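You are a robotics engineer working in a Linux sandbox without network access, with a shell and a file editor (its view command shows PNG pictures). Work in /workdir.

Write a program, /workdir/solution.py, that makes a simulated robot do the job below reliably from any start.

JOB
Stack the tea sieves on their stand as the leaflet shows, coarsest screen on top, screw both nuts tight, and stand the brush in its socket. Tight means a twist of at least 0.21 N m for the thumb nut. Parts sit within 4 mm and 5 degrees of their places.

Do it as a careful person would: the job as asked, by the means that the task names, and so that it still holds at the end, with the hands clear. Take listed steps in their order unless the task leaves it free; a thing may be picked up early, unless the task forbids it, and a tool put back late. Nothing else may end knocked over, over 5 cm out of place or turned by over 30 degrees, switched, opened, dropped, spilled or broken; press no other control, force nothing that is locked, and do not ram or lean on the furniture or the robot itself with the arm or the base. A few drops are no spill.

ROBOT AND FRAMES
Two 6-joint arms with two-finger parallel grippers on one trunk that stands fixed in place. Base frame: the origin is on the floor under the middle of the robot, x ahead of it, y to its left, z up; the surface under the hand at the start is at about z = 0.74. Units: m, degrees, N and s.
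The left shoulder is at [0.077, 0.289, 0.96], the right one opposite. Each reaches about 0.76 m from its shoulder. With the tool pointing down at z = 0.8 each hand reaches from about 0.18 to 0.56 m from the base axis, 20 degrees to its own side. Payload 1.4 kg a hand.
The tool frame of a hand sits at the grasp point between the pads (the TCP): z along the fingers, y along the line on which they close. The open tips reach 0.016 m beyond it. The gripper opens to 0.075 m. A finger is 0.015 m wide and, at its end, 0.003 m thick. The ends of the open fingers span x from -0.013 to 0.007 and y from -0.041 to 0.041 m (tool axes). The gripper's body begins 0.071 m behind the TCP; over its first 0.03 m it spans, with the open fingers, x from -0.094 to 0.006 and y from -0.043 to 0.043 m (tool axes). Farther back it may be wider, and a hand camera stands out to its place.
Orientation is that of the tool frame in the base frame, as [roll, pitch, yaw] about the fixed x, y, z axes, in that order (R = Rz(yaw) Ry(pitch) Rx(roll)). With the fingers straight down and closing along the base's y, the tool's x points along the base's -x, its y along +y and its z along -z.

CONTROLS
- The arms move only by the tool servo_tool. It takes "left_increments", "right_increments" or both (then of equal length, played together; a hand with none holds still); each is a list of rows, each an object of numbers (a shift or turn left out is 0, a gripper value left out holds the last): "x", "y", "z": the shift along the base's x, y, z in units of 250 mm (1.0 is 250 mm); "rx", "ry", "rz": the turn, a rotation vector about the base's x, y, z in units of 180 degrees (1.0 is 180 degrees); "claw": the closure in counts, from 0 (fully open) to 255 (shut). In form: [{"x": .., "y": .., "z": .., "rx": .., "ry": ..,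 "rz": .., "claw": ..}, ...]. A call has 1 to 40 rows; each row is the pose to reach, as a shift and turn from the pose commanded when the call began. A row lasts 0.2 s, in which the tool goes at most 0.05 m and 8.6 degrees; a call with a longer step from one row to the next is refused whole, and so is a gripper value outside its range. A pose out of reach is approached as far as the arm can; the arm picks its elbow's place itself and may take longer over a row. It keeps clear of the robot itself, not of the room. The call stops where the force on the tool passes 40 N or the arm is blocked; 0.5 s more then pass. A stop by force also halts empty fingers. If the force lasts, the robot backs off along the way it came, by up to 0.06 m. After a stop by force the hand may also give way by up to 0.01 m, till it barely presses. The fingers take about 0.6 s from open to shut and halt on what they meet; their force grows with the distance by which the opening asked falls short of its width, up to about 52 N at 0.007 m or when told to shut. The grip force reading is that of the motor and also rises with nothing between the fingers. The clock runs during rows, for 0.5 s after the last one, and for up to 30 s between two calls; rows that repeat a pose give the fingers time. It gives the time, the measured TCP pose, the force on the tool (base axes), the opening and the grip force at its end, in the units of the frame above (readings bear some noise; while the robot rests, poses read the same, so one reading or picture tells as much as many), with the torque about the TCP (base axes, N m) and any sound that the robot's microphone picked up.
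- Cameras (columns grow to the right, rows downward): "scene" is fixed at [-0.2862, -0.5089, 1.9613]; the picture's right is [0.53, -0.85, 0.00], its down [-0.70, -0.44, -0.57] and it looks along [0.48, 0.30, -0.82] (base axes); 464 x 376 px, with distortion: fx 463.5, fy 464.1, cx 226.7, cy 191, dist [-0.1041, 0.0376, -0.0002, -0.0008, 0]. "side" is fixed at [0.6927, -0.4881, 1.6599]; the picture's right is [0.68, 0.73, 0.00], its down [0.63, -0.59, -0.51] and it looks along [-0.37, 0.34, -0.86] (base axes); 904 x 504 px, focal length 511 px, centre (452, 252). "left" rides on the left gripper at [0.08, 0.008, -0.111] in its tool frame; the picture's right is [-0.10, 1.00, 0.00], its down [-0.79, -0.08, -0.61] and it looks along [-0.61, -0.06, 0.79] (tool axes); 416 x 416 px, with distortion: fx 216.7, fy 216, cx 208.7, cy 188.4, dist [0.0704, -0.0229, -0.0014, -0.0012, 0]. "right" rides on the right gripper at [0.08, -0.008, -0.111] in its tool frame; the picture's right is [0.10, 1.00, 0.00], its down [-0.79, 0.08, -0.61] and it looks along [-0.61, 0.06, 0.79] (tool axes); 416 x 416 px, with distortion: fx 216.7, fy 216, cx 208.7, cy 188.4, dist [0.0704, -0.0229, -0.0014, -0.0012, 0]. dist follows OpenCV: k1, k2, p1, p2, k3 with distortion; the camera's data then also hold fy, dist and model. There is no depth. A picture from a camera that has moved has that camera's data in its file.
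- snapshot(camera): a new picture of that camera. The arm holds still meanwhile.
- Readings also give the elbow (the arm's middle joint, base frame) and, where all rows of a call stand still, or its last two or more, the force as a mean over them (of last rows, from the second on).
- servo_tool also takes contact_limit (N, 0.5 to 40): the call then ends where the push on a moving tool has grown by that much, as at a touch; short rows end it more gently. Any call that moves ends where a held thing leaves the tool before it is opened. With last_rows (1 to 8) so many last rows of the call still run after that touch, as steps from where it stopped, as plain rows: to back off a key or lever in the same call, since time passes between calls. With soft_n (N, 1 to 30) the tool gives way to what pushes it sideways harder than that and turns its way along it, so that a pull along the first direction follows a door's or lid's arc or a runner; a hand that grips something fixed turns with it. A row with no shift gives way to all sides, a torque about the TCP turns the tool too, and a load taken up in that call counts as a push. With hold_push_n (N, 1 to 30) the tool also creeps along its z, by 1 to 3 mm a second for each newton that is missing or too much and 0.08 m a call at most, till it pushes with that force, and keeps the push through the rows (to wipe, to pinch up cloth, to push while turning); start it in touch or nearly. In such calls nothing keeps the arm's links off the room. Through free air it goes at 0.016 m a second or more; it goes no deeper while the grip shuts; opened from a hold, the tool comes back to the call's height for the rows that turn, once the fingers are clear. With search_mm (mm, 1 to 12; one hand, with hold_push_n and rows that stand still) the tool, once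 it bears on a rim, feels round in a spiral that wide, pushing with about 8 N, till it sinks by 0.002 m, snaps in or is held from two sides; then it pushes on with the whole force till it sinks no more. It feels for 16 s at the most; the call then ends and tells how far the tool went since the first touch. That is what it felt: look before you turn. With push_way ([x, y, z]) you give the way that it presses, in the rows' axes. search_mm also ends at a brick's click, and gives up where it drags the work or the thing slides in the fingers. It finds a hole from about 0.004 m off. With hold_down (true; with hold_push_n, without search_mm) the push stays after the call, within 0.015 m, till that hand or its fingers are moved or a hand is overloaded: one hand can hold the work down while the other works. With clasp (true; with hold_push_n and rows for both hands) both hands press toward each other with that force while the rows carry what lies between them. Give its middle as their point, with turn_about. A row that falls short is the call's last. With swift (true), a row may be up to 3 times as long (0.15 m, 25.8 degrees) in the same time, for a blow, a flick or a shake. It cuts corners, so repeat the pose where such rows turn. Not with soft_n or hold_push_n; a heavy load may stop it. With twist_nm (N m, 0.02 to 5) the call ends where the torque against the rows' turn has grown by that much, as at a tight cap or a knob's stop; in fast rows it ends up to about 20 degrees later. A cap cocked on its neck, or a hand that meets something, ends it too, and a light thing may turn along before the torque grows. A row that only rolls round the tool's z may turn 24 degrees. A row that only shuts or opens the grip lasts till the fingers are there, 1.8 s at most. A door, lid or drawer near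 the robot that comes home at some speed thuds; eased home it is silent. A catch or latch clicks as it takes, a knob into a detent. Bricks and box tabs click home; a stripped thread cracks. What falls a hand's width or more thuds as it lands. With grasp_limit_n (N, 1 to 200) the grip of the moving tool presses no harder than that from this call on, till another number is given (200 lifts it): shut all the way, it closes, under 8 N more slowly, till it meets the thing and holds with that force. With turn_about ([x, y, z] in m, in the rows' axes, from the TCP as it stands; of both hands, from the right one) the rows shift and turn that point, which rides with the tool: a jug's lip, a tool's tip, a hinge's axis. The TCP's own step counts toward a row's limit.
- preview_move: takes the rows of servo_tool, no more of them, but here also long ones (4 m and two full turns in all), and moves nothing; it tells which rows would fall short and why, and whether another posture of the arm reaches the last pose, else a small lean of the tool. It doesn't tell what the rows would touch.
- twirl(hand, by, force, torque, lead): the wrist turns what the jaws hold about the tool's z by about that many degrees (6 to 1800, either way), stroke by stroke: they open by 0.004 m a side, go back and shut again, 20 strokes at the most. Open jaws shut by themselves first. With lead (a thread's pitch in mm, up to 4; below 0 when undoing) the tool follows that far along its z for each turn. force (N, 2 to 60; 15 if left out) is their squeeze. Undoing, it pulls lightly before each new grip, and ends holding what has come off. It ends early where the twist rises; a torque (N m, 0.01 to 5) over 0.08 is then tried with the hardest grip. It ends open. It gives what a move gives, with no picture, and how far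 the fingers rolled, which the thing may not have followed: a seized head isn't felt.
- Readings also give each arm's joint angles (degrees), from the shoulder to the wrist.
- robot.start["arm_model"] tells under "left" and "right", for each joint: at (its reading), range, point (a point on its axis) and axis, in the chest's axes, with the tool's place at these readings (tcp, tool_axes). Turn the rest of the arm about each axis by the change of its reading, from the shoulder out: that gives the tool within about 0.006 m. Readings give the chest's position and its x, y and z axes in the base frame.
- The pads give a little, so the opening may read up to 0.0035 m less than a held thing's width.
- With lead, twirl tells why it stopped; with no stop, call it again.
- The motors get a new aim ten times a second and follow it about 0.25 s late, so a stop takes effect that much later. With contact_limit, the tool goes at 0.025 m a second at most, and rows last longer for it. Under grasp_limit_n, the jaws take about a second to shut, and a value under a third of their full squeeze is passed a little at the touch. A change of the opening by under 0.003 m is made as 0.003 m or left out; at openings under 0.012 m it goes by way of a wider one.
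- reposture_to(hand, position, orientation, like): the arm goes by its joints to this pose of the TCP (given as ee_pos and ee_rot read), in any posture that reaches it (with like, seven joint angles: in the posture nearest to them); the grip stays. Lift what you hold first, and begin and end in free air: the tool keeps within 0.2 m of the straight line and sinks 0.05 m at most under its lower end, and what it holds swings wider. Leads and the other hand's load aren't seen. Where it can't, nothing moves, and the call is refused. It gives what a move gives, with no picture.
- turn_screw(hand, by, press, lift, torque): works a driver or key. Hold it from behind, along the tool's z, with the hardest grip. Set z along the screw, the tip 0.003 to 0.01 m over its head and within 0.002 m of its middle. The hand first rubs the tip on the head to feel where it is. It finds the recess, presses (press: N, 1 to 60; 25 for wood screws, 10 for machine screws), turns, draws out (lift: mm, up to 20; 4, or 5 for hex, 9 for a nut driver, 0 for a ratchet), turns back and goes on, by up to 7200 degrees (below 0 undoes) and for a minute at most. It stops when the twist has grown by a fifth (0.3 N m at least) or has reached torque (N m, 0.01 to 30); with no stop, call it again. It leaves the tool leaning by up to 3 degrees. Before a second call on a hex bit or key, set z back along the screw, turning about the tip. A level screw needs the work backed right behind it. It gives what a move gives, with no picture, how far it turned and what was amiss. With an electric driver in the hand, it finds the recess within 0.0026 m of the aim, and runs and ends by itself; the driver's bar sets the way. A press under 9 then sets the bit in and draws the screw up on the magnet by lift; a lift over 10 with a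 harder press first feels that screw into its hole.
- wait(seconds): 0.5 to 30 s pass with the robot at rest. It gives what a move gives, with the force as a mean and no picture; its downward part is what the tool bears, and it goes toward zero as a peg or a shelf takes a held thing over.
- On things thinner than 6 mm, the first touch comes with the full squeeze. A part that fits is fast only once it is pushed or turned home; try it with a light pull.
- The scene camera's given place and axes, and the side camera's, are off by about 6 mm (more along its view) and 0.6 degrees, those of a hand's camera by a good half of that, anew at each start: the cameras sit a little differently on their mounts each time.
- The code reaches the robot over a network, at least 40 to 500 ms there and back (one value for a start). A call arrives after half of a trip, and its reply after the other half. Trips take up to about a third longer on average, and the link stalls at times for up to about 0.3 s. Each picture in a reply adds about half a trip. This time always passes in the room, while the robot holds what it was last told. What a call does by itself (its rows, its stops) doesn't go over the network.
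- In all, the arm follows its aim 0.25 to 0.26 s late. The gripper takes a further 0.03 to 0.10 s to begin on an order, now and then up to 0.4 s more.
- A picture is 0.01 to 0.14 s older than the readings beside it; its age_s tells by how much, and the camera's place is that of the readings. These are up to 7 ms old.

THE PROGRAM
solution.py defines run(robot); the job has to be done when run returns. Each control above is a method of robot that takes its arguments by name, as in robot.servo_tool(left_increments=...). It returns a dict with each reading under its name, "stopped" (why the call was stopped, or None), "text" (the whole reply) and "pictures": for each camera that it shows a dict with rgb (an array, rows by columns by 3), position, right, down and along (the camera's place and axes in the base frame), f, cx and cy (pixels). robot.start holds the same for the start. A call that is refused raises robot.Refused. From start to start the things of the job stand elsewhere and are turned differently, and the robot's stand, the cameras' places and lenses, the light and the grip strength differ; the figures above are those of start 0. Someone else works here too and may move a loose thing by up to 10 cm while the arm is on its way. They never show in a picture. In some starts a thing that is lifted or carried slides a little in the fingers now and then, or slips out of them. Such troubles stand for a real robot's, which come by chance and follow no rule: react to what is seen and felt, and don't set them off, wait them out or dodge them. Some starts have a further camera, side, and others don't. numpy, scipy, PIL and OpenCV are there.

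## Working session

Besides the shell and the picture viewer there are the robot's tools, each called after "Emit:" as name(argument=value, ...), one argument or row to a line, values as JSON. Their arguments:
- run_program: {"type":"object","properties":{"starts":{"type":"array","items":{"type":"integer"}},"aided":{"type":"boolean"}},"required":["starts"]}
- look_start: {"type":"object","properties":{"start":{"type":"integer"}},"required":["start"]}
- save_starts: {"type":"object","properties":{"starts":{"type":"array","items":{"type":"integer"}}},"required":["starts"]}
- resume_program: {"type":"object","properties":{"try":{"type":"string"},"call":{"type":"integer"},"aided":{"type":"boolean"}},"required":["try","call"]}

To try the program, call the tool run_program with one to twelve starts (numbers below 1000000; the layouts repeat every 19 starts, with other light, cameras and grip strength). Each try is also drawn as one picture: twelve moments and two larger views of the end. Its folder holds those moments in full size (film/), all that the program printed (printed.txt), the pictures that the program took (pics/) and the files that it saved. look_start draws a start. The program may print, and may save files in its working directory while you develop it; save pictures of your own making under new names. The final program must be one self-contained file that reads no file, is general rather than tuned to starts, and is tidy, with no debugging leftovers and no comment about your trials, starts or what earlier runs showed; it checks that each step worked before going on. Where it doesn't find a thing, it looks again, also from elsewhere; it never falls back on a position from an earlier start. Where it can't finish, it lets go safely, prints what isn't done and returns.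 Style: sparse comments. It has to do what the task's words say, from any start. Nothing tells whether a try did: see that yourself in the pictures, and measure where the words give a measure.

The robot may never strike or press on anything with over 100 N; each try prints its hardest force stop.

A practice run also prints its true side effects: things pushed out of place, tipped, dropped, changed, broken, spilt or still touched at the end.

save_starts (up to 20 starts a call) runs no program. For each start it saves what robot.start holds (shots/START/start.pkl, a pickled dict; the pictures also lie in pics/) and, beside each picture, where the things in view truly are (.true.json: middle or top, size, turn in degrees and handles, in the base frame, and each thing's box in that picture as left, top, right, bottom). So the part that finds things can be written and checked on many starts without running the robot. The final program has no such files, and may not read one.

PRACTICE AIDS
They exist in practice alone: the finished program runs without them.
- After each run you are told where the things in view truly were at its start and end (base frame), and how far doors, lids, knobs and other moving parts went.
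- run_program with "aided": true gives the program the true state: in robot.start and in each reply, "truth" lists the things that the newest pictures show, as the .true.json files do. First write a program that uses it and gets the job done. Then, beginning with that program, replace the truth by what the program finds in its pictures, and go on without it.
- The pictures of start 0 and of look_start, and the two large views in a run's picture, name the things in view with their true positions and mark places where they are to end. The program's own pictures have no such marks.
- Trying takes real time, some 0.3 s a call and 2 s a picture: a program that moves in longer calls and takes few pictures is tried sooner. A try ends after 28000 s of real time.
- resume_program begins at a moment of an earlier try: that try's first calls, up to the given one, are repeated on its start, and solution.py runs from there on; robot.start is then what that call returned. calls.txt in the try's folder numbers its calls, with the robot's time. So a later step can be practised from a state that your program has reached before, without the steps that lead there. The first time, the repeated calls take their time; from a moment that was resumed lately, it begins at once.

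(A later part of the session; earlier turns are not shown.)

```bash
cd /workdir; cat src/a_geom.py src/b_shapes.py
```

```text
"""Stacks the tea sieves on their stand, clamps them and stands the brush in its socket."""
import itertools

import cv2
import numpy as np
from scipy.sparse.csgraph import dijkstra
from scipy.spatial.transform import Rotation

HANDS = ("left", "right")
SIDE = {"left": 1, "right": -1}
TABLE = 0.74
UP = np.array([0.0, 0.0, 1.0])


# ---------------------------------------------------------------- geometry

def turn(axis, angle):
    """Rotation matrices about a coordinate axis; the angle (radians) may be an array."""
    c, s = np.cos(angle), np.sin(angle)
    i, j = (axis + 1) % 3, (axis + 2) % 3
    R = np.zeros(np.shape(angle) + (3, 3))
    R[..., axis, axis] = 1
    R[..., i, i], R[..., i, j], R[..., j, i], R[..., j, j] = c, -s, s, c
    return R


def rigid(p=(0, 0, 0), R=np.eye(3)):
    p = np.asarray(p, float)
    T = np.zeros(np.broadcast_shapes(p.shape[:-1], R.shape[:-2]) + (4, 4))
    T[..., :3, :3], T[..., :3, 3], T[..., 3, 3] = R, p, 1
    return T


def inverse(T):
    R = np.swapaxes(T[..., :3, :3], -1, -2)
    return rigid(-(R @ T[..., :3, 3:])[..., 0], R)


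def apply(T, points):
    return np.asarray(points) @ T[:3, :3].T + T[:3, 3]


def twist(v):
    v = np.array(v, float)
    return rigid(v[..., :3], Rotation.from_rotvec(v[..., 3:]).as_matrix())


def untwist(T):
    return np.concatenate([T[..., :3, 3], rotvec(T)], -1)


def adjoint(T):
    R = T[:3, :3]
    return np.block([[R, np.cross(T[:3, 3], R.T).T], [np.zeros((3, 3)), R]])


def spread(mm, degrees):
    """Covariance of a twist, from its deviations along and about each axis."""
    return np.diag(np.r_[np.broadcast_to(mm, 3) / 1000, np.radians(np.broadcast_to(degrees, 3))] ** 2 + 1e-14)


def rotvec(R):
    return Rotation.from_matrix(R[..., :3, :3]).as_rotvec()


def shifted(T, d):
    return rigid(d) @ T


def raised(T, dz):
    return shifted(T, UP * dz)


def turned_about(T, point, R):
    return rigid(point, R) @ shifted(T, -np.asarray(point))


def yaw_of(T):
    return np.arctan2(T[1, 0], T[0, 0])


def tilt_of(T):
    return np.degrees(np.arccos(np.clip(T[2, 2], -1, 1)))


def wrap(angle):
    return (angle + np.pi) % (2 * np.pi) - np.pi


def unit(v):
    return v / (np.linalg.norm(v, axis=-1, keepdims=True) + 1e-12)


def pointing(azimuth, tilt, lean=0.0):
    """Tool axes: fingers down, tipped ahead by tilt and sideways by lean, facing azimuth (degrees)."""
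    return turn(2, np.radians(azimuth)) @ turn(0, np.radians(lean)) @ turn(1, np.pi - np.radians(tilt))


def between(A, B, step=0.01, angle=4.0):
    """Poses on the straight way from A to B, without A."""
    d, r = B[:3, 3] - A[:3, 3], rotvec(B @ inverse(A))
    n = int(max(1, np.ceil(np.linalg.norm(d) / step), np.ceil(np.degrees(np.linalg.norm(r)) / angle)))
    u = np.arange(1, n + 1)[:, None] / n
    return rigid(A[:3, 3] + u * d, Rotation.from_rotvec(u * r).as_matrix() @ A[:3, :3])


# ---------------------------------------------------------------- arm kinematics

SHOULDER, UPPER_ARM, FOREARM, ELBOW_BEND, WRIST = 0.02, 0.264, 0.2523, np.radians(13.76), 0.074
WRIST_TO_TCP = np.array([0.044, 0.0, 0.166])
JOINT_LOW = np.radians([-140, -88, 13.76, -88, -88, -118])
JOINT_HIGH = np.radians([140, 118, 175, 88, 88, 118])


def arm_base(hand):
    return np.array([0.06, 0.3 * SIDE[hand], 0.96])


def forward(hand, q):
    """Tool poses for joint angles q (..., 6), signed alike for both arms."""
    a2, a3, a4 = q[..., 1], q[..., 1] + q[..., 2] - ELBOW_BEND, q[..., 1] + q[..., 2] + q[..., 3]
    r = SHOULDER + UPPER_ARM * np.sin(a2) + FOREARM * np.sin(a3) + WRIST * np.sin(a4)
    z = UPPER_ARM * np.cos(a2) + FOREARM * np.cos(a3) + WRIST * np.cos(a4)
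    R = turn(2, q[..., 0]) @ turn(1, a4) @ turn(0, q[..., 4]) @ turn(2, q[..., 5])
    wrist = np.stack([r * np.cos(q[..., 0]), r * np.sin(q[..., 0]), z], -1)
    return rigid(arm_base(hand) + wrist + R @ WRIST_TO_TCP, R)


def joints(hand, T):
    """Joint angles for tool poses; the elbow comes out beyond straight where a pose is too far."""
    w = T[..., :3, 3] - T[..., :3, :3] @ WRIST_TO_TCP - arm_base(hand)
    q1 = np.arctan2(w[..., 1], w[..., 0])
    R = turn(2, -q1) @ T[..., :3, :3]
    a4 = np.arctan2(R[..., 0, 2], R[..., 2, 2]) % (2 * np.pi)
    q5 = -np.arcsin(np.clip(R[..., 1, 2], -1, 1))
    q6 = np.arctan2(R[..., 1, 0], R[..., 1, 1])
    r = np.hypot(w[..., 0], w[..., 1]) - SHOULDER - WRIST * np.sin(a4)
    z = w[..., 2] - WRIST * np.cos(a4)
    c = (r * r + z * z - UPPER_ARM ** 2 - FOREARM ** 2) / (2 * UPPER_ARM * FOREARM)
    bend = np.arccos(np.clip(c, -1, 1)) - np.maximum(c - 1, 0)
    q2 = np.arctan2(r, z) - np.arctan2(FOREARM * np.sin(bend), UPPER_ARM + FOREARM * np.cos(bend))
    q3 = bend + ELBOW_BEND
    return np.stack([q1, q2, q3, a4 - q2 - q3, q5, q6], -1)


def read_pose(reply, hand):
    R = Rotation.from_euler("xyz", reply[hand + "_ee_rot"], degrees=True).as_matrix()
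    return rigid(reply[hand + "_ee_pos"], R)


# ---------------------------------------------------------------- shapes
# A part's origin is the middle of its underside. An edge's colour is its Lab step from outside to inside.

LIGHT, DARK, ANY = (1, 0, 0), (-1, 0, 0), (0, 0, 0)
GREEN, WOOD, BROWN = (0, -1, -0.5), (0, -0.5, 1), (-0.4, 0.1, 1)
NEAR, FAR = 1, -1
STUDS = np.array([[0.08, 0.0], [-0.08, 0.0]])
SOCKET = np.array([0.078, -0.0465])


class Circle:
    def __init__(self, z, r, colour, facing=0, at=(0, 0)):
        self.centre, self.r, self.colour, self.facing = np.array([*at, z]), r, colour, facing

    def marks(self, eye, spacing):
        """Points on the edge, with the ways along it and out of it."""
        a = np.linspace(0, 2 * np.pi, max(12, int(2 * np.pi * self.r / spacing)), endpoint=False)
        out = np.stack([np.cos(a), np.sin(a), 0 * a], -1)
        return self.centre + self.r * out, np.cross(UP, out), out


class Flanks:
    facing = 0

    def __init__(self, low, high, r, colour, at=(0, 0)):
        self.low, self.high, self.r, self.colour, self.at = low, high, r, colour, np.array([*at, 0])

    def marks(self, eye, spacing):
        d = eye - self.at
        away = np.hypot(d[0], d[1])
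        n = max(3, int((self.high - self.low) / spacing * away / np.hypot(away, d[2] - self.high)))
        a = np.arctan2(d[1], d[0]) + np.repeat([1, -1], n) * np.arccos(min(self.r / away, 1))
        out = np.stack([np.cos(a), np.sin(a), 0 * a], -1)
        z = np.tile(self.low + (np.arange(n) + 0.5) / n * (self.high - self.low), 2)
        return self.at + self.r * out + z[:, None] * UP, np.tile(UP, (2 * n, 1)), out


class Line:
    def __init__(self, a, b, out, colour, facing=0):
        self.a, self.b, self.out, self.colour, self.facing = np.array(a), np.array(b), out, colour, facing

    def marks(self, eye, spacing):
        n = max(2, int(np.linalg.norm(self.b - self.a) / spacing))
        u = (np.arange(n)[:, None] + 0.5) / n
        return self.a + u * (self.b - self.a), np.tile(unit(self.b - self.a), (n, 1)), np.tile(self.out, (n, 1))


def rectangle(a, b, z, colour, facing=0, corner=0.003):
    return [edge for s in (1, -1) for edge in (
        Line((s * a, corner - b, z), (s * a, b - corner, z), (s, 0, 0), colour, facing),
        Line((corner - a, s * b, z), (a - corner, s * b, z), (0, s, 0), colour, facing))]


class Tube:
    def __init__(self, low, high, outer, inner=-1.0, at=(0, 0)):
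        self.low, self.high, self.outer, self.inner, self.at = low, high, outer, inner, np.array(at)

    def distance(self, p):
        r = np.hypot(p[..., 0] - self.at[0], p[..., 1] - self.at[1])
        return beyond(np.maximum(r - self.outer, self.inner - r),
                      np.maximum(p[..., 2] - self.high, self.low - p[..., 2]))

    def balls(self):
        if self.outer < 0.012:
            return np.array([(*self.at, z, self.outer) for z in np.arange(self.low + self.outer, self.high, 0.008)])
        return np.array([(self.outer * np.cos(a), self.outer * np.sin(a), z, 0) for z in (self.low, self.high)
                         for a in np.arange(0, 2 * np.pi, 0.012 / self.outer)])

    def blocks(self, p, way, start, end, pad):
        t = (np.array([[self.low - pad], [self.high + pad]]) - p[:, 2]) / way[:, 2]
        a, b = np.maximum(t.min(0), start), np.minimum(t.max(0), end)
        q, e = p[:, :2] - self.at, way[:, :2]
        nearest = np.clip(-(q * e).sum(1) / (e * e).sum(1), a, b)
        r = np.linalg.norm(q + e * np.stack([nearest, a, b])[..., None], axis=-1)
        return (b > a) & (r[0] < self.outer + pad) & (r[1:].max(0) > self.inner - pad)


class Box:
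    def __init__(self, low, high):
        self.low, self.high = np.array(low), np.array(high)

    def distance(self, p):
        d = np.maximum(p - self.high, self.low - p)
        return beyond(beyond(d[..., 0], d[..., 1]), d[..., 2])

    def balls(self):
        r = (self.high[2] - self.low[2]) / 2
        x, y = (np.linspace(self.low[k] + r, self.high[k] - r, n) for k, n in ((0, 19), (1, 3)))
        return np.array([(a, b, self.low[2] + r, r) for a in x for b in y])

    def blocks(self, p, way, start, end, pad):
        t = np.stack([self.low - pad - p, self.high + pad - p]) / way
        return np.minimum(t.max(0).min(1), end) > np.maximum(t.min(0).max(1), start)


def beyond(a, b):
    return np.hypot(np.maximum(a, 0), np.maximum(b, 0)) + np.minimum(np.maximum(a, b), 0)


class Shape:
    """Edges and solids of a part; rest is its height over the table at first, sure a convincing likeness."""

    def __init__(self, radius, height, edges, solids, faint=(), rest=0.004, sure=0.42, round_=True):
        self.radius, self.height, self.solids = radius, height, solids
        self.edges, self.clear_edges = [*edges, *faint], len(edges)
        self.rest, self.sure, self.round = rest, sure, round_

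    def outline(self, eye, spacing):
        """Marks seen from eye: place, way along (the inside to its left), colour, edge number, whether it must show."""
        parts = []
        for k, edge in enumerate(self.edges):
            p, along, out = edge.marks(eye, spacing)
            to_eye = unit(eye - p)
            keep = (out * to_eye).sum(1) * edge.facing >= 0.05 * abs(edge.facing)
            along = along * np.where((np.cross(out, along) * to_eye).sum(1) < 0, -1, 1)[:, None]
            colour = unit(np.array(edge.colour, float))
            parts.append(np.c_[p, along, np.tile([*colour, k, k < self.clear_edges], (len(p), 1))][keep])
        return np.concatenate(parts)

    def hides(self, eye, p, pad):
        length = np.linalg.norm(eye - p, axis=1)
        way = (eye - p) / length[:, None] + 1e-9
        start = 0.003 if pad <= 0 else 0.002 + pad
        return np.any([np.zeros(len(p), bool)] + [s.blocks(p, way, start, length, pad) for s in self.solids], 0)


def rim(z):
    return [Circle(z - 0.0008, 0.051, LIGHT, NEAR), Circle(z - 0.0002, 0.0506, LIGHT, FAR),
            Circle(z - 0.0002, 0.0474, ANY, NEAR), Circle(z - 0.0008, 0.047, DARK, FAR)]


def screen(colour):
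    return Shape(0.0452, 0.024,
                 [Circle(0.0055, 0.0452, colour, FAR), Circle(0.003, 0.0452, colour, NEAR),
                  Circle(0.0055, 0.0385, -np.array(colour), NEAR), Circle(0.024, 0.0063, colour, FAR),
                  Flanks(0.008, 0.023, 0.0063, colour)],
                 [Tube(0, 0.005, 0.0452), Tube(0, 0.024, 0.0063)])


def bar(colour, rest):
    return Shape(0.098, 0.01,
                 rectangle(0.096, 0.019, 0.01, colour, FAR) + rectangle(0.096, 0.019, 0.0, colour, NEAR)
                 + [Circle(0.01, 0.0122, (-1, 0, -0.5))] + [Circle(0.01, 0.0046, DARK, 0, at) for at in STUDS],
                 [Box((-0.096, -0.019, 0), (0.096, 0.019, 0.01))], rest=rest, sure=0.33, round_=False)


SHAPES = {
    "stand": Shape(
        0.119, 0.17,
        rectangle(0.1, 0.065, 0.0093, GREEN, FAR) + rectangle(0.0995, 0.0645, 0.004, GREEN, NEAR)
        + [Circle(0.0143, 0.0527, DARK, FAR), Flanks(0.012, 0.032, 0.0118, (0, 1, 1), SOCKET),
           Circle(0.0343, 0.0118, (0.5, 1, 1), FAR, SOCKET), Circle(0.0343, 0.0075, DARK, 0, SOCKET)]
        + [edge for at in STUDS for edge in (
            Circle(0.015, 0.0074, (1, 1, 0), 0, at), Flanks(0.02, 0.075, 0.0039, ANY, at),
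            Flanks(0.075, 0.138, 0.0039, ANY, at), Circle(0.147, 0.0068, ANY, FAR, at),
            Flanks(0.152, 0.168, 0.0038, ANY, at), Circle(0.17, 0.003, ANY, FAR, at))],
        [Box((-0.1, -0.065, 0), (0.1, 0.065, 0.009)), Tube(0, 0.0343, 0.0118, 0.0075, SOCKET)]
        + [solid for at in STUDS for solid in (Tube(0, 0.17, 0.0039, at=at), Tube(0.143, 0.147, 0.0068, at=at))],
        [Circle(0.0143, 0.0565, LIGHT, NEAR), Circle(0.01, 0.0565, DARK, NEAR), Circle(0.0143, 0.0527, DARK, NEAR)], rest=0.0, sure=0.28, round_=False),
    "pan": Shape(0.051, 0.03, rim(0.03), [Tube(0, 0.0295, 0.051, 0.047), Tube(0, 0.002, 0.051)],
                 [Flanks(0.003, 0.027, 0.051, ANY)], sure=0.38),
    "ring": Shape(0.051, 0.042, rim(0.042) + [Circle(0.0113, 0.0377, (-1, 0, -1))],
                  [Tube(0.007, 0.0415, 0.051, 0.047), Tube(0, 0.011, 0.046, 0.038)],
                  [Flanks(0.01, 0.039, 0.051, ANY)]),
    "fine screen": screen((0, 0.4, -1)),
    "medium screen": screen((0.3, 0, 1)),
    "coarse screen": screen((0, 1, 0.6)),
    "lid": Shape(0.051, 0.034,
                 [Circle(0.011, 0.051, ANY), Flanks(0.014, 0.032, 0.0076, DARK),
                  Circle(0.0335, 0.0076, DARK, FAR), Circle(0.012, 0.0076, DARK, NEAR)],
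                 [Tube(0.007, 0.011, 0.051), Tube(0, 0.011, 0.046), Tube(0.01, 0.0335, 0.0076)], sure=0.5),
    "bar": bar(ANY, 0.0),
    "bar on blocks": bar(WOOD, 0.016),
    "nut": Shape(0.0145, 0.016, [Circle(0.016, 0.0145, (0.3, -1, 1)), Circle(0.016, 0.004, DARK)],
                 [Tube(0.006, 0.016, 0.0145), Tube(0, 0.006, 0.009)]),
    "brush": Shape(0.01, 0.101, [Flanks(0.002, 0.03, 0.0068, BROWN), Flanks(0.03, 0.06, 0.0068, BROWN),
                                 Circle(0.0005, 0.0065, BROWN, NEAR), Flanks(0.063, 0.074, 0.0075, ANY)],
                   [Tube(0, 0.075, 0.0068), Tube(0.075, 0.101, 0.0095)]),
    "brush in holder": Shape(
        0.012, 0.101,
        [Flanks(0.028, 0.06, 0.0068, BROWN), Flanks(0.002, 0.019, 0.012, WOOD), Circle(0.02, 0.012, WOOD, FAR),
         Circle(0.0, 0.012, WOOD, NEAR), Circle(0.02, 0.0072, DARK, NEAR)],
        [Tube(0, 0.075, 0.0068), Tube(0.075, 0.101, 0.0095), Tube(0, 0.02, 0.012)], sure=0.36),
}

PLINTH = Box((-0.07, -0.44, 0.8), (0.165, 0.44, 0.86))

# A finger in the tool's frame: z, x of its back, thickness.
FINGER = np.array([[0.016, -0.003, 0.003], [0.004, -0.016, 0.005], [-0.016, -0.036, 0.008],
                   [-0.036, -0.058, 0.016], [-0.046, -0.092, 0.021], [-0.07, -0.092, 0.023]])
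FINGER_FRONT, OPEN = 0.006, 0.075


def open_fingers():
    z, x = [0.0135, 0.008, 0.0, -0.01, -0.02, -0.03], [-0.0065, -0.0112, -0.0183, -0.0248, -0.0311, -0.0375]
    back = np.c_[x, np.full(6, OPEN / 2), z]
    z, y = [0.0135, 0.006, -0.004, -0.016, -0.028, -0.04], [0.0009, 0.0027, 0.0044, 0.0067, 0.0118, 0.0168]
    front = np.c_[np.full(6, FINGER_FRONT), OPEN / 2 + np.array(y), z]
    tip = np.array([[0.0027, OPEN / 2 + 0.0005, 0.016], [0.0027, OPEN / 2 + 0.002, 0.016]])
    return Shape(0.06, 0, [Line(a * (1, s, 1), b * (1, s, 1), np.multiply(out, (1, s, 1)), DARK)
                           for line, out in ((back, (-1, -1, 0)), (front, (0, 1, 0)), (tip, (0, 0, 1)))
                           for a, b in zip(line, line[1:]) for s in (1, -1)], [], round_=False)
```

```bash
cd /workdir; cat src/c_vision.py src/d_world.py
```

```text
# ---------------------------------------------------------------- pictures

MARK_SPACING = 3.5
RANDOM = np.random.default_rng(0)


def camera_pose(shot):
    axes = np.stack([shot["right"], shot["down"], shot["along"]], 1)
    return rigid(shot["position"], Rotation.from_matrix(axes).as_matrix())


class Picture:
    def __init__(self, shot):
        self.focal = np.array([shot["f"], shot.get("fy", shot["f"])])
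        self.centre = np.array([shot["cx"], shot["cy"]])
        self.lens = np.array(shot.get("dist", np.zeros(5)), float)
        self.lab = cv2.cvtColor(np.asarray(shot["rgb"], np.float32) / 255, cv2.COLOR_RGB2Lab)
        self.smooth = cv2.GaussianBlur(self.lab, (0, 0), 0.6)
        self.clear = np.zeros(self.lab.shape[:2], np.uint8)
        self.clear[3:-3, 3:-3] = 1
        self.slopes = {}

    def project(self, p):
        z = np.maximum(p[..., 2], 0.001)
        x, y = np.clip(p[..., 0] / z, -1.6, 1.6), np.clip(p[..., 1] / z, -1.6, 1.6)
        k1, k2, p1, p2 = self.lens[:4]
        r = x * x + y * y
        g = 1 + r * (k1 + r * k2)
        return np.stack([x * g + 2 * p1 * x * y + p2 * (r + 2 * x * x),
                         y * g + p1 * (r + 2 * y * y) + 2 * p2 * x * y], -1) * self.focal + self.centre

    def index(self, uv):
        rows, columns = self.clear.shape
        i = np.rint(uv).astype(np.int32)
        return np.clip(i[..., 1], 0, rows - 1) * columns + np.clip(i[..., 0], 0, columns - 1)

    def shows(self, p):
        return (self.clear.ravel()[self.index(self.project(p))] > 0) & (p[..., 2] > 0.03)

    def blind(self, p, pad):
        """Leaves out the hull of some points."""
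        hull = cv2.convexHull(np.rint(self.project(p)).astype(np.int32))
        cv2.fillPoly(self.clear, [hull], 0)
        cv2.polylines(self.clear, [hull], True, 0, 2 * pad + 1)

    def edges_at(self, T, marks):
        """Pixels and outward normals of a part's marks at poses T in the camera's frame."""
        R = np.swapaxes(T[..., :3, :3], -1, -2)
        p = marks[:, :3] @ R + T[..., None, :3, 3]
        uv = self.project(p)
        along = unit(self.project(p + 0.0005 * marks[:, 3:6] @ R) - uv)
        return uv, np.stack([-along[..., 1], along[..., 0]], -1)

    def likeness(self, T, marks, blur):
        """How well the picture's slopes agree with a part's edges at each of the poses T."""
        if blur not in self.slopes:
            soft = cv2.GaussianBlur(self.lab, (0, 0), blur)
            g = np.concatenate([cv2.Sobel(soft, -1, 1, 0), cv2.Sobel(soft, -1, 0, 1)], -1) * (blur * 2.5 / 8)
            g *= self.clear[..., None] / (np.linalg.norm(g, axis=-1, keepdims=True) + 7)
            self.slopes[blur] = g.reshape(-1, 6)
        uv, n = self.edges_at(T, marks)
        g, n = self.slopes[blur][self.index(uv)], n.astype(np.float32)
        inward = -(g[..., :3] * n[..., :1] + g[..., 3:] * n[..., 1:])
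        fit = np.einsum("nmc,mc->nm", inward, marks[:, 6:9].astype(np.float32))
        fit *= np.abs(fit) / (np.linalg.norm(inward, axis=-1) + 0.02)
        plain = ~marks[:, 6:9].any(1)
        if plain.any():
            g, n = g[:, plain], n[:, plain]
            along = g[..., :3] * n[..., 1:] - g[..., 3:] * n[..., :1]
            fit[:, plain] = np.linalg.norm(inward[:, plain], axis=-1) - np.linalg.norm(along, axis=-1)
        number = marks[:, 9].astype(int)
        weight = np.bincount(number)[number] ** -0.5
        return fit @ (weight / weight.sum())

    def nearest_edges(self, uv, n, colours, reach):
        """Offsets along the normals to the best edge of each colour, and its strength."""
        steps = np.arange(-reach - 1, reach + 1.01, 0.5)
        line = uv[:, None] + n[:, None] * steps[:, None]
        across = np.stack([-n[:, 1], n[:, 0]], -1)[:, None]
        profile = np.mean([cv2.remap(self.smooth, (line + across * k).astype(np.float32), None, cv2.INTER_LINEAR,
                                     borderMode=cv2.BORDER_REPLICATE) for k in (-1.2, 0, 1.2)], 0)
        step = profile[:, :-2] - profile[:, 2:]
        s = np.where(colours.any(1)[:, None], np.einsum("msc,mc->ms", step, colours), np.linalg.norm(step, axis=2))
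        steps = steps[2:-2]
        peak = np.where((s[:, 1:-1] >= s[:, :-2]) & (s[:, 1:-1] >= s[:, 2:]), np.maximum(s[:, 1:-1], 0), 0)
        j, i = (peak * np.exp(-(steps / reach) ** 2)).argmax(1), np.arange(len(uv))
        a, b, c = s[i, j], s[i, j + 1], s[i, j + 2]
        return steps[j] + np.clip(0.25 * (a - c) / np.minimum(a - 2 * b + c, -1e-6), -0.5, 0.5), peak[i, j]

    def sensitivity(self, T, marks, n):
        """Pixels that each mark moves along its normal for a small twist of the part."""
        p = apply(T, marks[:, :3])
        uv = self.project(p)
        g = np.stack([((self.project(p + 1e-5 * e) - uv) * n).sum(1) for e in T[:3, :3].T], -1) / 1e-5
        return np.c_[g, np.cross(marks[:, :3], g)]


def thinned(marks, most):
    return marks[np.linspace(0, len(marks) - 1, min(most, len(marks))).astype(int)]


def draw_twists(covariance, count):
    value, axes = np.linalg.eigh(covariance)
    return RANDOM.standard_normal((count, 6)) * np.sqrt(np.maximum(value, 0)) @ axes.T


def best_twist(picture, T, marks, covariance):
    """Searches from coarse to fine, within the covariance, for the twist that fits the part to the picture."""
    marks = thinned(marks[marks[:, 10] > 0], 110)
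    A = picture.sensitivity(T, marks, picture.edges_at(T, marks)[1])
    seen = A.T @ A / len(A)
    pixels = np.sqrt(np.trace(seen @ covariance))
    if pixels < 0.7:
        return np.zeros(6)
    stiffness = np.linalg.inv(covariance)
    tries = np.r_[np.zeros((1, 6)), 1.3 * draw_twists(covariance, int(np.clip(40 * pixels ** 2, 200, 2500)))]
    for blur in (4, 2.5, 2.5, 1.5, 1.5, 1, 1):
        if blur > max(pixels, 1):
            continue
        doubt = np.einsum("ni,ij,nj->n", tries, stiffness, tries)
        best = tries[np.argsort(0.004 * doubt - picture.likeness(T @ twist(tries), marks, blur))[:12]]
        near = np.linalg.inv(stiffness + seen * 6 / blur ** 2)
        tries = np.r_[best, np.repeat(best, 25, 0) + draw_twists(near, 25 * len(best))]
    return best[0]


class Match:
    """The fit of a part's edges to a picture, as evidence on the twist from its expected pose T."""

    def __init__(self, picture, T, covariance, marks_at):
        self.quality, self.likeness, self.count, self.surprise = 0.0, 0.0, 0, np.inf
        self.expected, marks = T, marks_at(T)
        if marks[:, 10].sum() < 10:
            return
        x = best_twist(picture, T, marks, covariance)
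        if np.abs(x[:3]).max() > 0.001 or np.abs(x[3:]).max() > 0.02:
            marks = marks_at(T @ twist(x))
            if marks[:, 10].sum() < 10:
                return
        own = marks[:, 9:10] == np.unique(marks[:, 9])
        bias = np.hypot(0.25, 0.00015 * picture.focal[0] / np.linalg.norm(T[:3, 3]))
        for reach in (3, 2, 2, 1.5):
            uv, n = picture.edges_at(T @ twist(x), marks)
            offset, strength = picture.nearest_edges(uv, n, marks[:, 6:9], reach)
            A = picture.sensitivity(T @ twist(x), marks, n)
            wanted, miss = offset + A @ x, offset
            for _ in range(3):
                w = np.clip(strength / 4, 0, 1) ** 2 / (1 + (miss / (0.35 * reach)) ** 2) ** 2 / 0.5 ** 2
                # Each edge may lie a little off as a whole, which caps what it can tell.
                shared = own * w[:, None]
                share = shared.T / (shared.sum(0) + bias ** -2)[:, None]
                weighted = A.T * w - (A.T @ shared) @ share
                self.information, self.pull = weighted @ A, weighted @ wanted
                x = covariance @ np.linalg.solve(np.eye(6) + self.information @ covariance, self.pull)
                miss = wanted - A @ x
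                miss = miss - own @ (share @ miss)
        self.twist, self.count, self.marks, self.miss = x, len(marks), marks, wanted - A @ x
        self.weight = w
        clear = marks[:, 10] > 0
        self.quality = float(np.mean((np.clip(strength / 2 - 0.3, 0, 1) * (np.abs(self.miss) < 0.7 + bias))[clear]))
        self.likeness = float(picture.likeness((T @ twist(x))[None], marks[clear], 1)[0])
        self.surprise = float(x @ np.linalg.solve(covariance, x))

    def chi_square(self, covariance):
        """How much worse the edges fit if the pose is held to the given covariance."""
        x = covariance @ np.linalg.solve(np.eye(6) + self.information @ covariance, self.pull)
        d = x - self.twist
        return float(x @ np.linalg.solve(covariance, x) + d @ self.information @ d)


# ---------------------------------------------------------------- what is known of the arms and the parts

PARTS = ("stand", "pan", "ring", "ring", "ring", "fine screen", "medium screen", "coarse screen", "lid", "bar",
         "nut", "nut", "brush")
FIRST_SHAPE = {"bar": "bar on blocks", "brush": "brush in holder"}
SHAPE_ERROR = spread(0.15, 0.1)
DRIFT = spread(0.7, 0.2)
JOLT = spread(4, 4)


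class Frame:
    """A pose that hangs on a parent's, with six slots in the world's Kalman filter."""

    def __init__(self, world, parent=None, local=np.eye(4), covariance=spread(0, 0)):
        self.world, self.slots = world, world.allot(self, 6)
        self.hang(parent, local, covariance)

    def hang(self, parent, local, covariance):
        self.parent, self.local = parent, local
        self.world.P[self.slots], self.world.P[:, self.slots] = 0, 0
        self.doubt(covariance)

    def doubt(self, covariance):
        self.world.P[self.slots, self.slots] += covariance

    def pose(self):
        return self.parent.pose() @ self.local if self.parent else self.local

    def place(self):
        return self.pose()[:3, 3]

    def jacobian(self):
        J = self.parent.jacobian() if self.parent else np.zeros((6, len(self.world.P)))
        J[:, self.slots] += adjoint(self.pose())
        return J

    def absorb(self, change):
        self.local = self.local @ twist(change)


class Linkage:
    """The true tool pose for a reading: joint offsets, the mount's shift and tilt, and sag."""

    def __init__(self, world, hand, reading):
        self.world, self.hand, self.slots = world, hand, world.allot(self, 15)
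        self.errors = np.r_[np.zeros(9), np.radians([0, -0.65, 0, 0.25, 0, 0.3])]
        deviation = np.r_[np.radians([0.6] * 3 + [2.8] * 3), 0.01, 0.005, 0.005, np.radians([0.4] * 3 + [0.25] * 3)]
        world.P[self.slots, self.slots] = np.diag(deviation ** 2)
        self.q = joints(hand, reading)

    def bends(self, q, e):
        upper, fore, last = np.sin([q[..., 1], q[..., 1] + q[..., 2] - ELBOW_BEND, q[..., 1:4].sum(-1)])
        sag = e[..., 12:] * np.stack([upper + 0.7 * fore, fore, last], -1)
        return e[..., :6] + sag @ np.eye(6)[1:4]

    def mount(self, e):
        base = rigid(arm_base(self.hand))
        return base @ twist(e[..., 6:12]) @ inverse(base)

    def pose(self, e=None):
        e = self.errors if e is None else e
        return self.mount(e) @ forward(self.hand, self.q + self.bends(self.q, e))

    def joints_for(self, T):
        q = joints(self.hand, inverse(self.mount(self.errors)) @ T)
        return q - self.bends(q - self.errors[:6], self.errors)

    def jacobian(self):
        J = np.zeros((6, len(self.world.P)))
        J[:, self.slots] = untwist(self.pose(self.errors + 1e-5 * np.eye(15)) @ inverse(self.pose())).T / 1e-5
        return J

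    def absorb(self, change):
        self.errors = self.errors + change


class Tool(Frame):
    def __init__(self, world, hand, start):
        self.hand, self.reading, self.opening = hand, read_pose(start, hand), start[hand + "_grip_width"]
        super().__init__(world, Linkage(world, hand, self.reading), np.eye(4), DRIFT)
        self.mount = inverse(self.reading) @ camera_pose(start["pictures"][hand])
        self.camera = Frame(world, self, self.mount, spread((3, 3, 4), 0.35))
        self.fingers = Thing(world, "fingers", open_fingers(), self)
        self.finger_looks = 0

    def read(self, reading):
        """Takes a new reading; the part of the error that no model explains fades with the way gone."""
        step = untwist(inverse(self.reading) @ reading)
        self.reading, self.parent.q = reading, joints(self.hand, reading)
        keep = np.exp(-np.linalg.norm(step[:3]) / 0.06 - np.linalg.norm(step[3:]) / 0.3)
        self.local = twist(keep * untwist(self.local))
        self.world.P[self.slots] *= keep
        self.world.P[:, self.slots] *= keep
        self.doubt((1 - keep ** 2) * DRIFT)

    def joints_for(self, T):
        return self.parent.joints_for(T @ inverse(self.local))


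class Thing(Frame):
    def __init__(self, world, name, shape, parent=None):
        super().__init__(world, parent)
        self.name, self.shape = name, shape
        self.known = self.ever = self.seen = self.missed = False
        self.match = None

    def move_to(self, parent, covariance):
        self.hang(parent, inverse(parent.pose()) @ self.pose() if parent else self.pose(), covariance)


class World:
    def __init__(self, start):
        self.P, self.owners = np.zeros((0, 0)), []
        self.tools = {hand: Tool(self, hand, start) for hand in HANDS}
        self.things = [Thing(self, name, SHAPES[FIRST_SHAPE.get(name, name)]) for name in PARTS]
        self.stand, self.back = self.things[0], 0.0
        self.plinth = Thing(self, "plinth", Shape(0.5, 0.86, [], [PLINTH]))

    def allot(self, owner, size):
        self.P = np.pad(self.P, (0, size))
        self.owners.append(owner)
        return slice(len(self.P) - size, len(self.P))

    def known(self):
        return [thing for thing in self.things if thing.known]

    def picture(self, hand, shot):
        tool, picture = self.tools[hand], Picture(shot)
        tool.read(camera_pose(shot) @ inverse(tool.mount))
        picture.tool = tool
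        if tool.opening > OPEN - 0.002 and tool.finger_looks < 3:
            tool.finger_looks += 1
            self.fuse(picture, tool.fingers, self.compare(picture, tool.fingers))
        to_camera = inverse(tool.camera.local)
        for side in (1, -1):
            for rows in (FINGER[:3], FINGER[2:]):
                picture.blind(apply(to_camera, [(x, side * (tool.opening / 2 + y), z) for z, back, thick in rows
                                                for x in (back, FINGER_FRONT) for y in (0, thick)]), 3)
        picture.clear[int(picture.project(apply(to_camera, [-0.094, 0, -0.046]))[1]):] = 0
        return picture

    def marks(self, picture, thing, T):
        """The marks of a thing that the camera can see if it lies at T in the camera's frame."""
        eye = inverse(T)[:3, 3]
        marks = thing.shape.outline(eye, MARK_SPACING * np.linalg.norm(eye) / picture.focal[0])
        marks = marks[picture.shows(apply(T, marks[:, :3]))]
        if thing is picture.tool.fingers:
            return marks
        marks = marks[~thing.shape.hides(eye, marks[:, :3], -0.0004)]
        camera = picture.tool.camera.pose()
        for other in self.known() + [self.plinth]:
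            if other is not thing and len(marks):
                back = inverse(other.pose()) @ camera
                marks = marks[~other.shape.hides(back[:3, 3], apply(back @ T, marks[:, :3]), 0.001)]
        return marks

    def relation(self, picture, thing):
        camera, T = picture.tool.camera, thing.pose()
        return inverse(camera.pose()) @ T, adjoint(inverse(T)) @ (thing.jacobian() - camera.jacobian())

    def expected(self, picture, thing):
        T, H = self.relation(picture, thing)
        return T, H @ self.P @ H.T + SHAPE_ERROR

    def compare(self, picture, thing, more=0.0):
        T, covariance = self.expected(picture, thing)
        return Match(picture, T, covariance + more, lambda T: self.marks(picture, thing, T))

    def share_shown(self, picture, thing):
        """The share of a thing's outline that is in the picture and not behind something else."""
        T = self.relation(picture, thing)[0]
        eye = inverse(T)[:3, 3]
        if T[2, 3] < 0 or np.linalg.norm(eye) > 0.5:
            return 0.0
        whole = thing.shape.outline(eye, MARK_SPACING * np.linalg.norm(eye) / picture.focal[0])
        return len(self.marks(picture, thing, T)) / max(1, np.sum(~thing.shape.hides(eye, whole[:, :3], -0.0004)))

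    def fuse(self, picture, thing, match):
        """An iterated Kalman update with a match."""
        if match.count == 0:
            return
        done = np.zeros(len(self.P))
        for _ in range(3):
            T, H = self.relation(picture, thing)
            shared = self.P @ H.T
            gain = shared @ np.linalg.inv(np.eye(6) + match.information @ (H @ shared + SHAPE_ERROR))
            change = gain @ (match.pull - match.information @ (untwist(inverse(match.expected) @ T) - H @ done))
            for owner in self.owners:
                owner.absorb((change - done)[owner.slots])
            small, done = np.abs(change - done).max() < 0.002, change
            if small:
                break
        self.P = self.P - gain @ match.information @ shared.T
        self.P = (self.P + self.P.T) / 2

    def track(self, picture):
        """Fits all known things in the picture, the stand first, and notes which are not where they were."""
        shown = {thing: self.share_shown(picture, thing) for thing in self.known()}
        for thing in self.things:
            thing.seen, thing.missed, thing.match = False, False, None
        for thing in sorted(shown, key=lambda thing: -shown[thing] * thing.shape.radius):
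            if shown[thing] < 0.12:
                continue
            match = self.compare(picture, thing)
            if match.count and (match.quality < 0.65 or match.surprise > 25) and shown[thing] > 0.3:
                jolted = self.compare(picture, thing, JOLT)
                if (jolted.quality > max(match.quality + 0.17 * (match.surprise < 25) - 0.02, 0.7)
                        and jolted.likeness > 0.6 * thing.shape.sure):
                    match = jolted
                    if match.chi_square(self.expected(picture, thing)[1]) > 20:
                        thing.doubt(JOLT)
                    match.surprise = 0
            thing.match = match
            thing.seen = match.quality > 0.6 and match.surprise < 30 and match.likeness > 0.4 * thing.shape.sure
            thing.missed = not thing.seen and shown[thing] > 0.6 and match.count >= 15
            if thing.seen:
                self.fuse(picture, thing, match)

    def discover(self, picture):
        """Looks over the whole picture for the things that aren't known."""
        absent = set()
        for thing in sorted(self.things, key=lambda thing: thing.name == "pan"):
            if not thing.known and thing.shape not in absent and (self.stand.ever or thing is self.stand):
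                if not self.recognise(picture, thing):
                    absent.add(thing.shape)

    def recognise(self, picture, thing):
        shape, before = thing.shape, thing.local
        step = 0.003 if shape.radius < 0.02 else 0.005 if shape.round else 0.007
        wide = 4 if shape.round else 12
        covariance = spread((wide, wide, 3 if thing.ever else 0.7), (0.3, 0.3, 0 if shape.round else 5))
        found = []
        for score, T in self.candidates(picture, thing, picture.tool.place(), 0.3, step)[:4]:
            for yaw in (0, np.pi) if thing is self.stand else (0,):
                thing.hang(None, T @ rigid(R=turn(2, yaw)), covariance)
                match = self.compare(picture, thing) if score > 0.3 * shape.sure else None
                if (match and match.quality > 0.85 and match.likeness > shape.sure and match.count >= 15
                        and self.share_shown(picture, thing) > 0.6 and not self.is_ring(picture, thing)):
                    found.append((match.likeness + match.quality, thing.local, match))
        if not found:
            thing.hang(None, before, covariance)
            return False
        _, T, thing.match = max(found, key=lambda entry: entry[0])
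        thing.hang(None, T, covariance + spread((100, 100, 0), (0, 0, 0 if shape.round else 30)))
        self.fuse(picture, thing, thing.match)
        self.back = max(self.back, thing.place()[0] + 0.09)
        thing.known = thing.ever = thing.seen = True
        return True

    def is_ring(self, picture, thing):
        """Whether what looks like the pan shows a ring's ledge."""
        if thing.name != "pan":
            return False
        shape, thing.shape = thing.shape, SHAPES["ring"]
        match = self.compare(picture, thing, spread((10, 10, 0), 0))
        thing.shape = shape
        return match.quality > 0.85 and match.likeness > SHAPES["ring"].sure

    def candidates(self, picture, thing, centre, reach, step=0.005):
        """The likeliest upright poses for a thing on the table within reach of a point."""
        shape, camera = thing.shape, picture.tool.camera.pose()
        grid = np.arange(-reach, reach, step)
        p = np.stack(np.meshgrid(centre[0] + grid, centre[1] + grid, TABLE + shape.rest), -1).reshape(-1, 3)
        local = apply(inverse(camera), p + UP * min(shape.height, 0.03))
        p = p[picture.shows(local) & (np.linalg.norm(local, axis=1) < 0.5)]
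        for other in self.known():
            if other.parent is None:
                local = apply(inverse(other.pose()), p + UP * 0.005)
                p = p[np.hypot(local[:, 0], local[:, 1]) > other.shape.radius if other.shape.round
                      else other.shape.solids[0].distance(local) > 0.005]
        if len(p) == 0:
            return []
        away = p - camera[:3, 3]
        if shape.round:
            eye = np.array([-np.median(np.hypot(away[:, 0], away[:, 1])), 0, -away[0, 2]])
            marks = shape.outline(eye, 0.003)
            marks = marks[~shape.hides(eye, marks[:, :3], -0.0004)]
            yaw = np.arctan2(away[:, 1], away[:, 0])
        else:
            marks = Shape(0, 0, [Line(e.a, e.b, e.out, e.colour) for e in shape.edges[:4]], []).outline(UP, 0.005)
            p, yaw = np.repeat(p, 3, 0), RANDOM.uniform(0, np.pi, 3 * len(p))
        marks, x = thinned(marks[marks[:, 10] > 0], 48), np.c_[p, yaw]
        for blur, keep, jitter in ((2.5 if shape.round else 5, 150, 0.003), (2.5, 60, 0.002), (1.5, 40, 0.001), (1, 40, 0)):
            score = np.concatenate([picture.likeness(inverse(camera) @ rigid(part[:, :3], turn(2, part[:, 3])), marks, blur)
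                                    for part in np.array_split(x, len(x) // 4000 + 1)])
            order, chosen = np.argsort(-score)[:3000], []
            while len(order) and len(chosen) < 6:
                near = np.linalg.norm(x[order, :2] - x[order[0], :2], axis=1) < min(shape.radius, 0.04)
                chosen.append(order[near][:keep // 6])
                order = order[~near]
            best = [(score[i[0]], rigid(x[i[0], :3], turn(2, x[i[0], 3]))) for i in chosen]
            x = np.repeat(x[np.concatenate(chosen)], 12, 0)
            x = x + RANDOM.standard_normal(x.shape) * jitter * (1, 1, 0, 0 if shape.round else 15)
        return best
```

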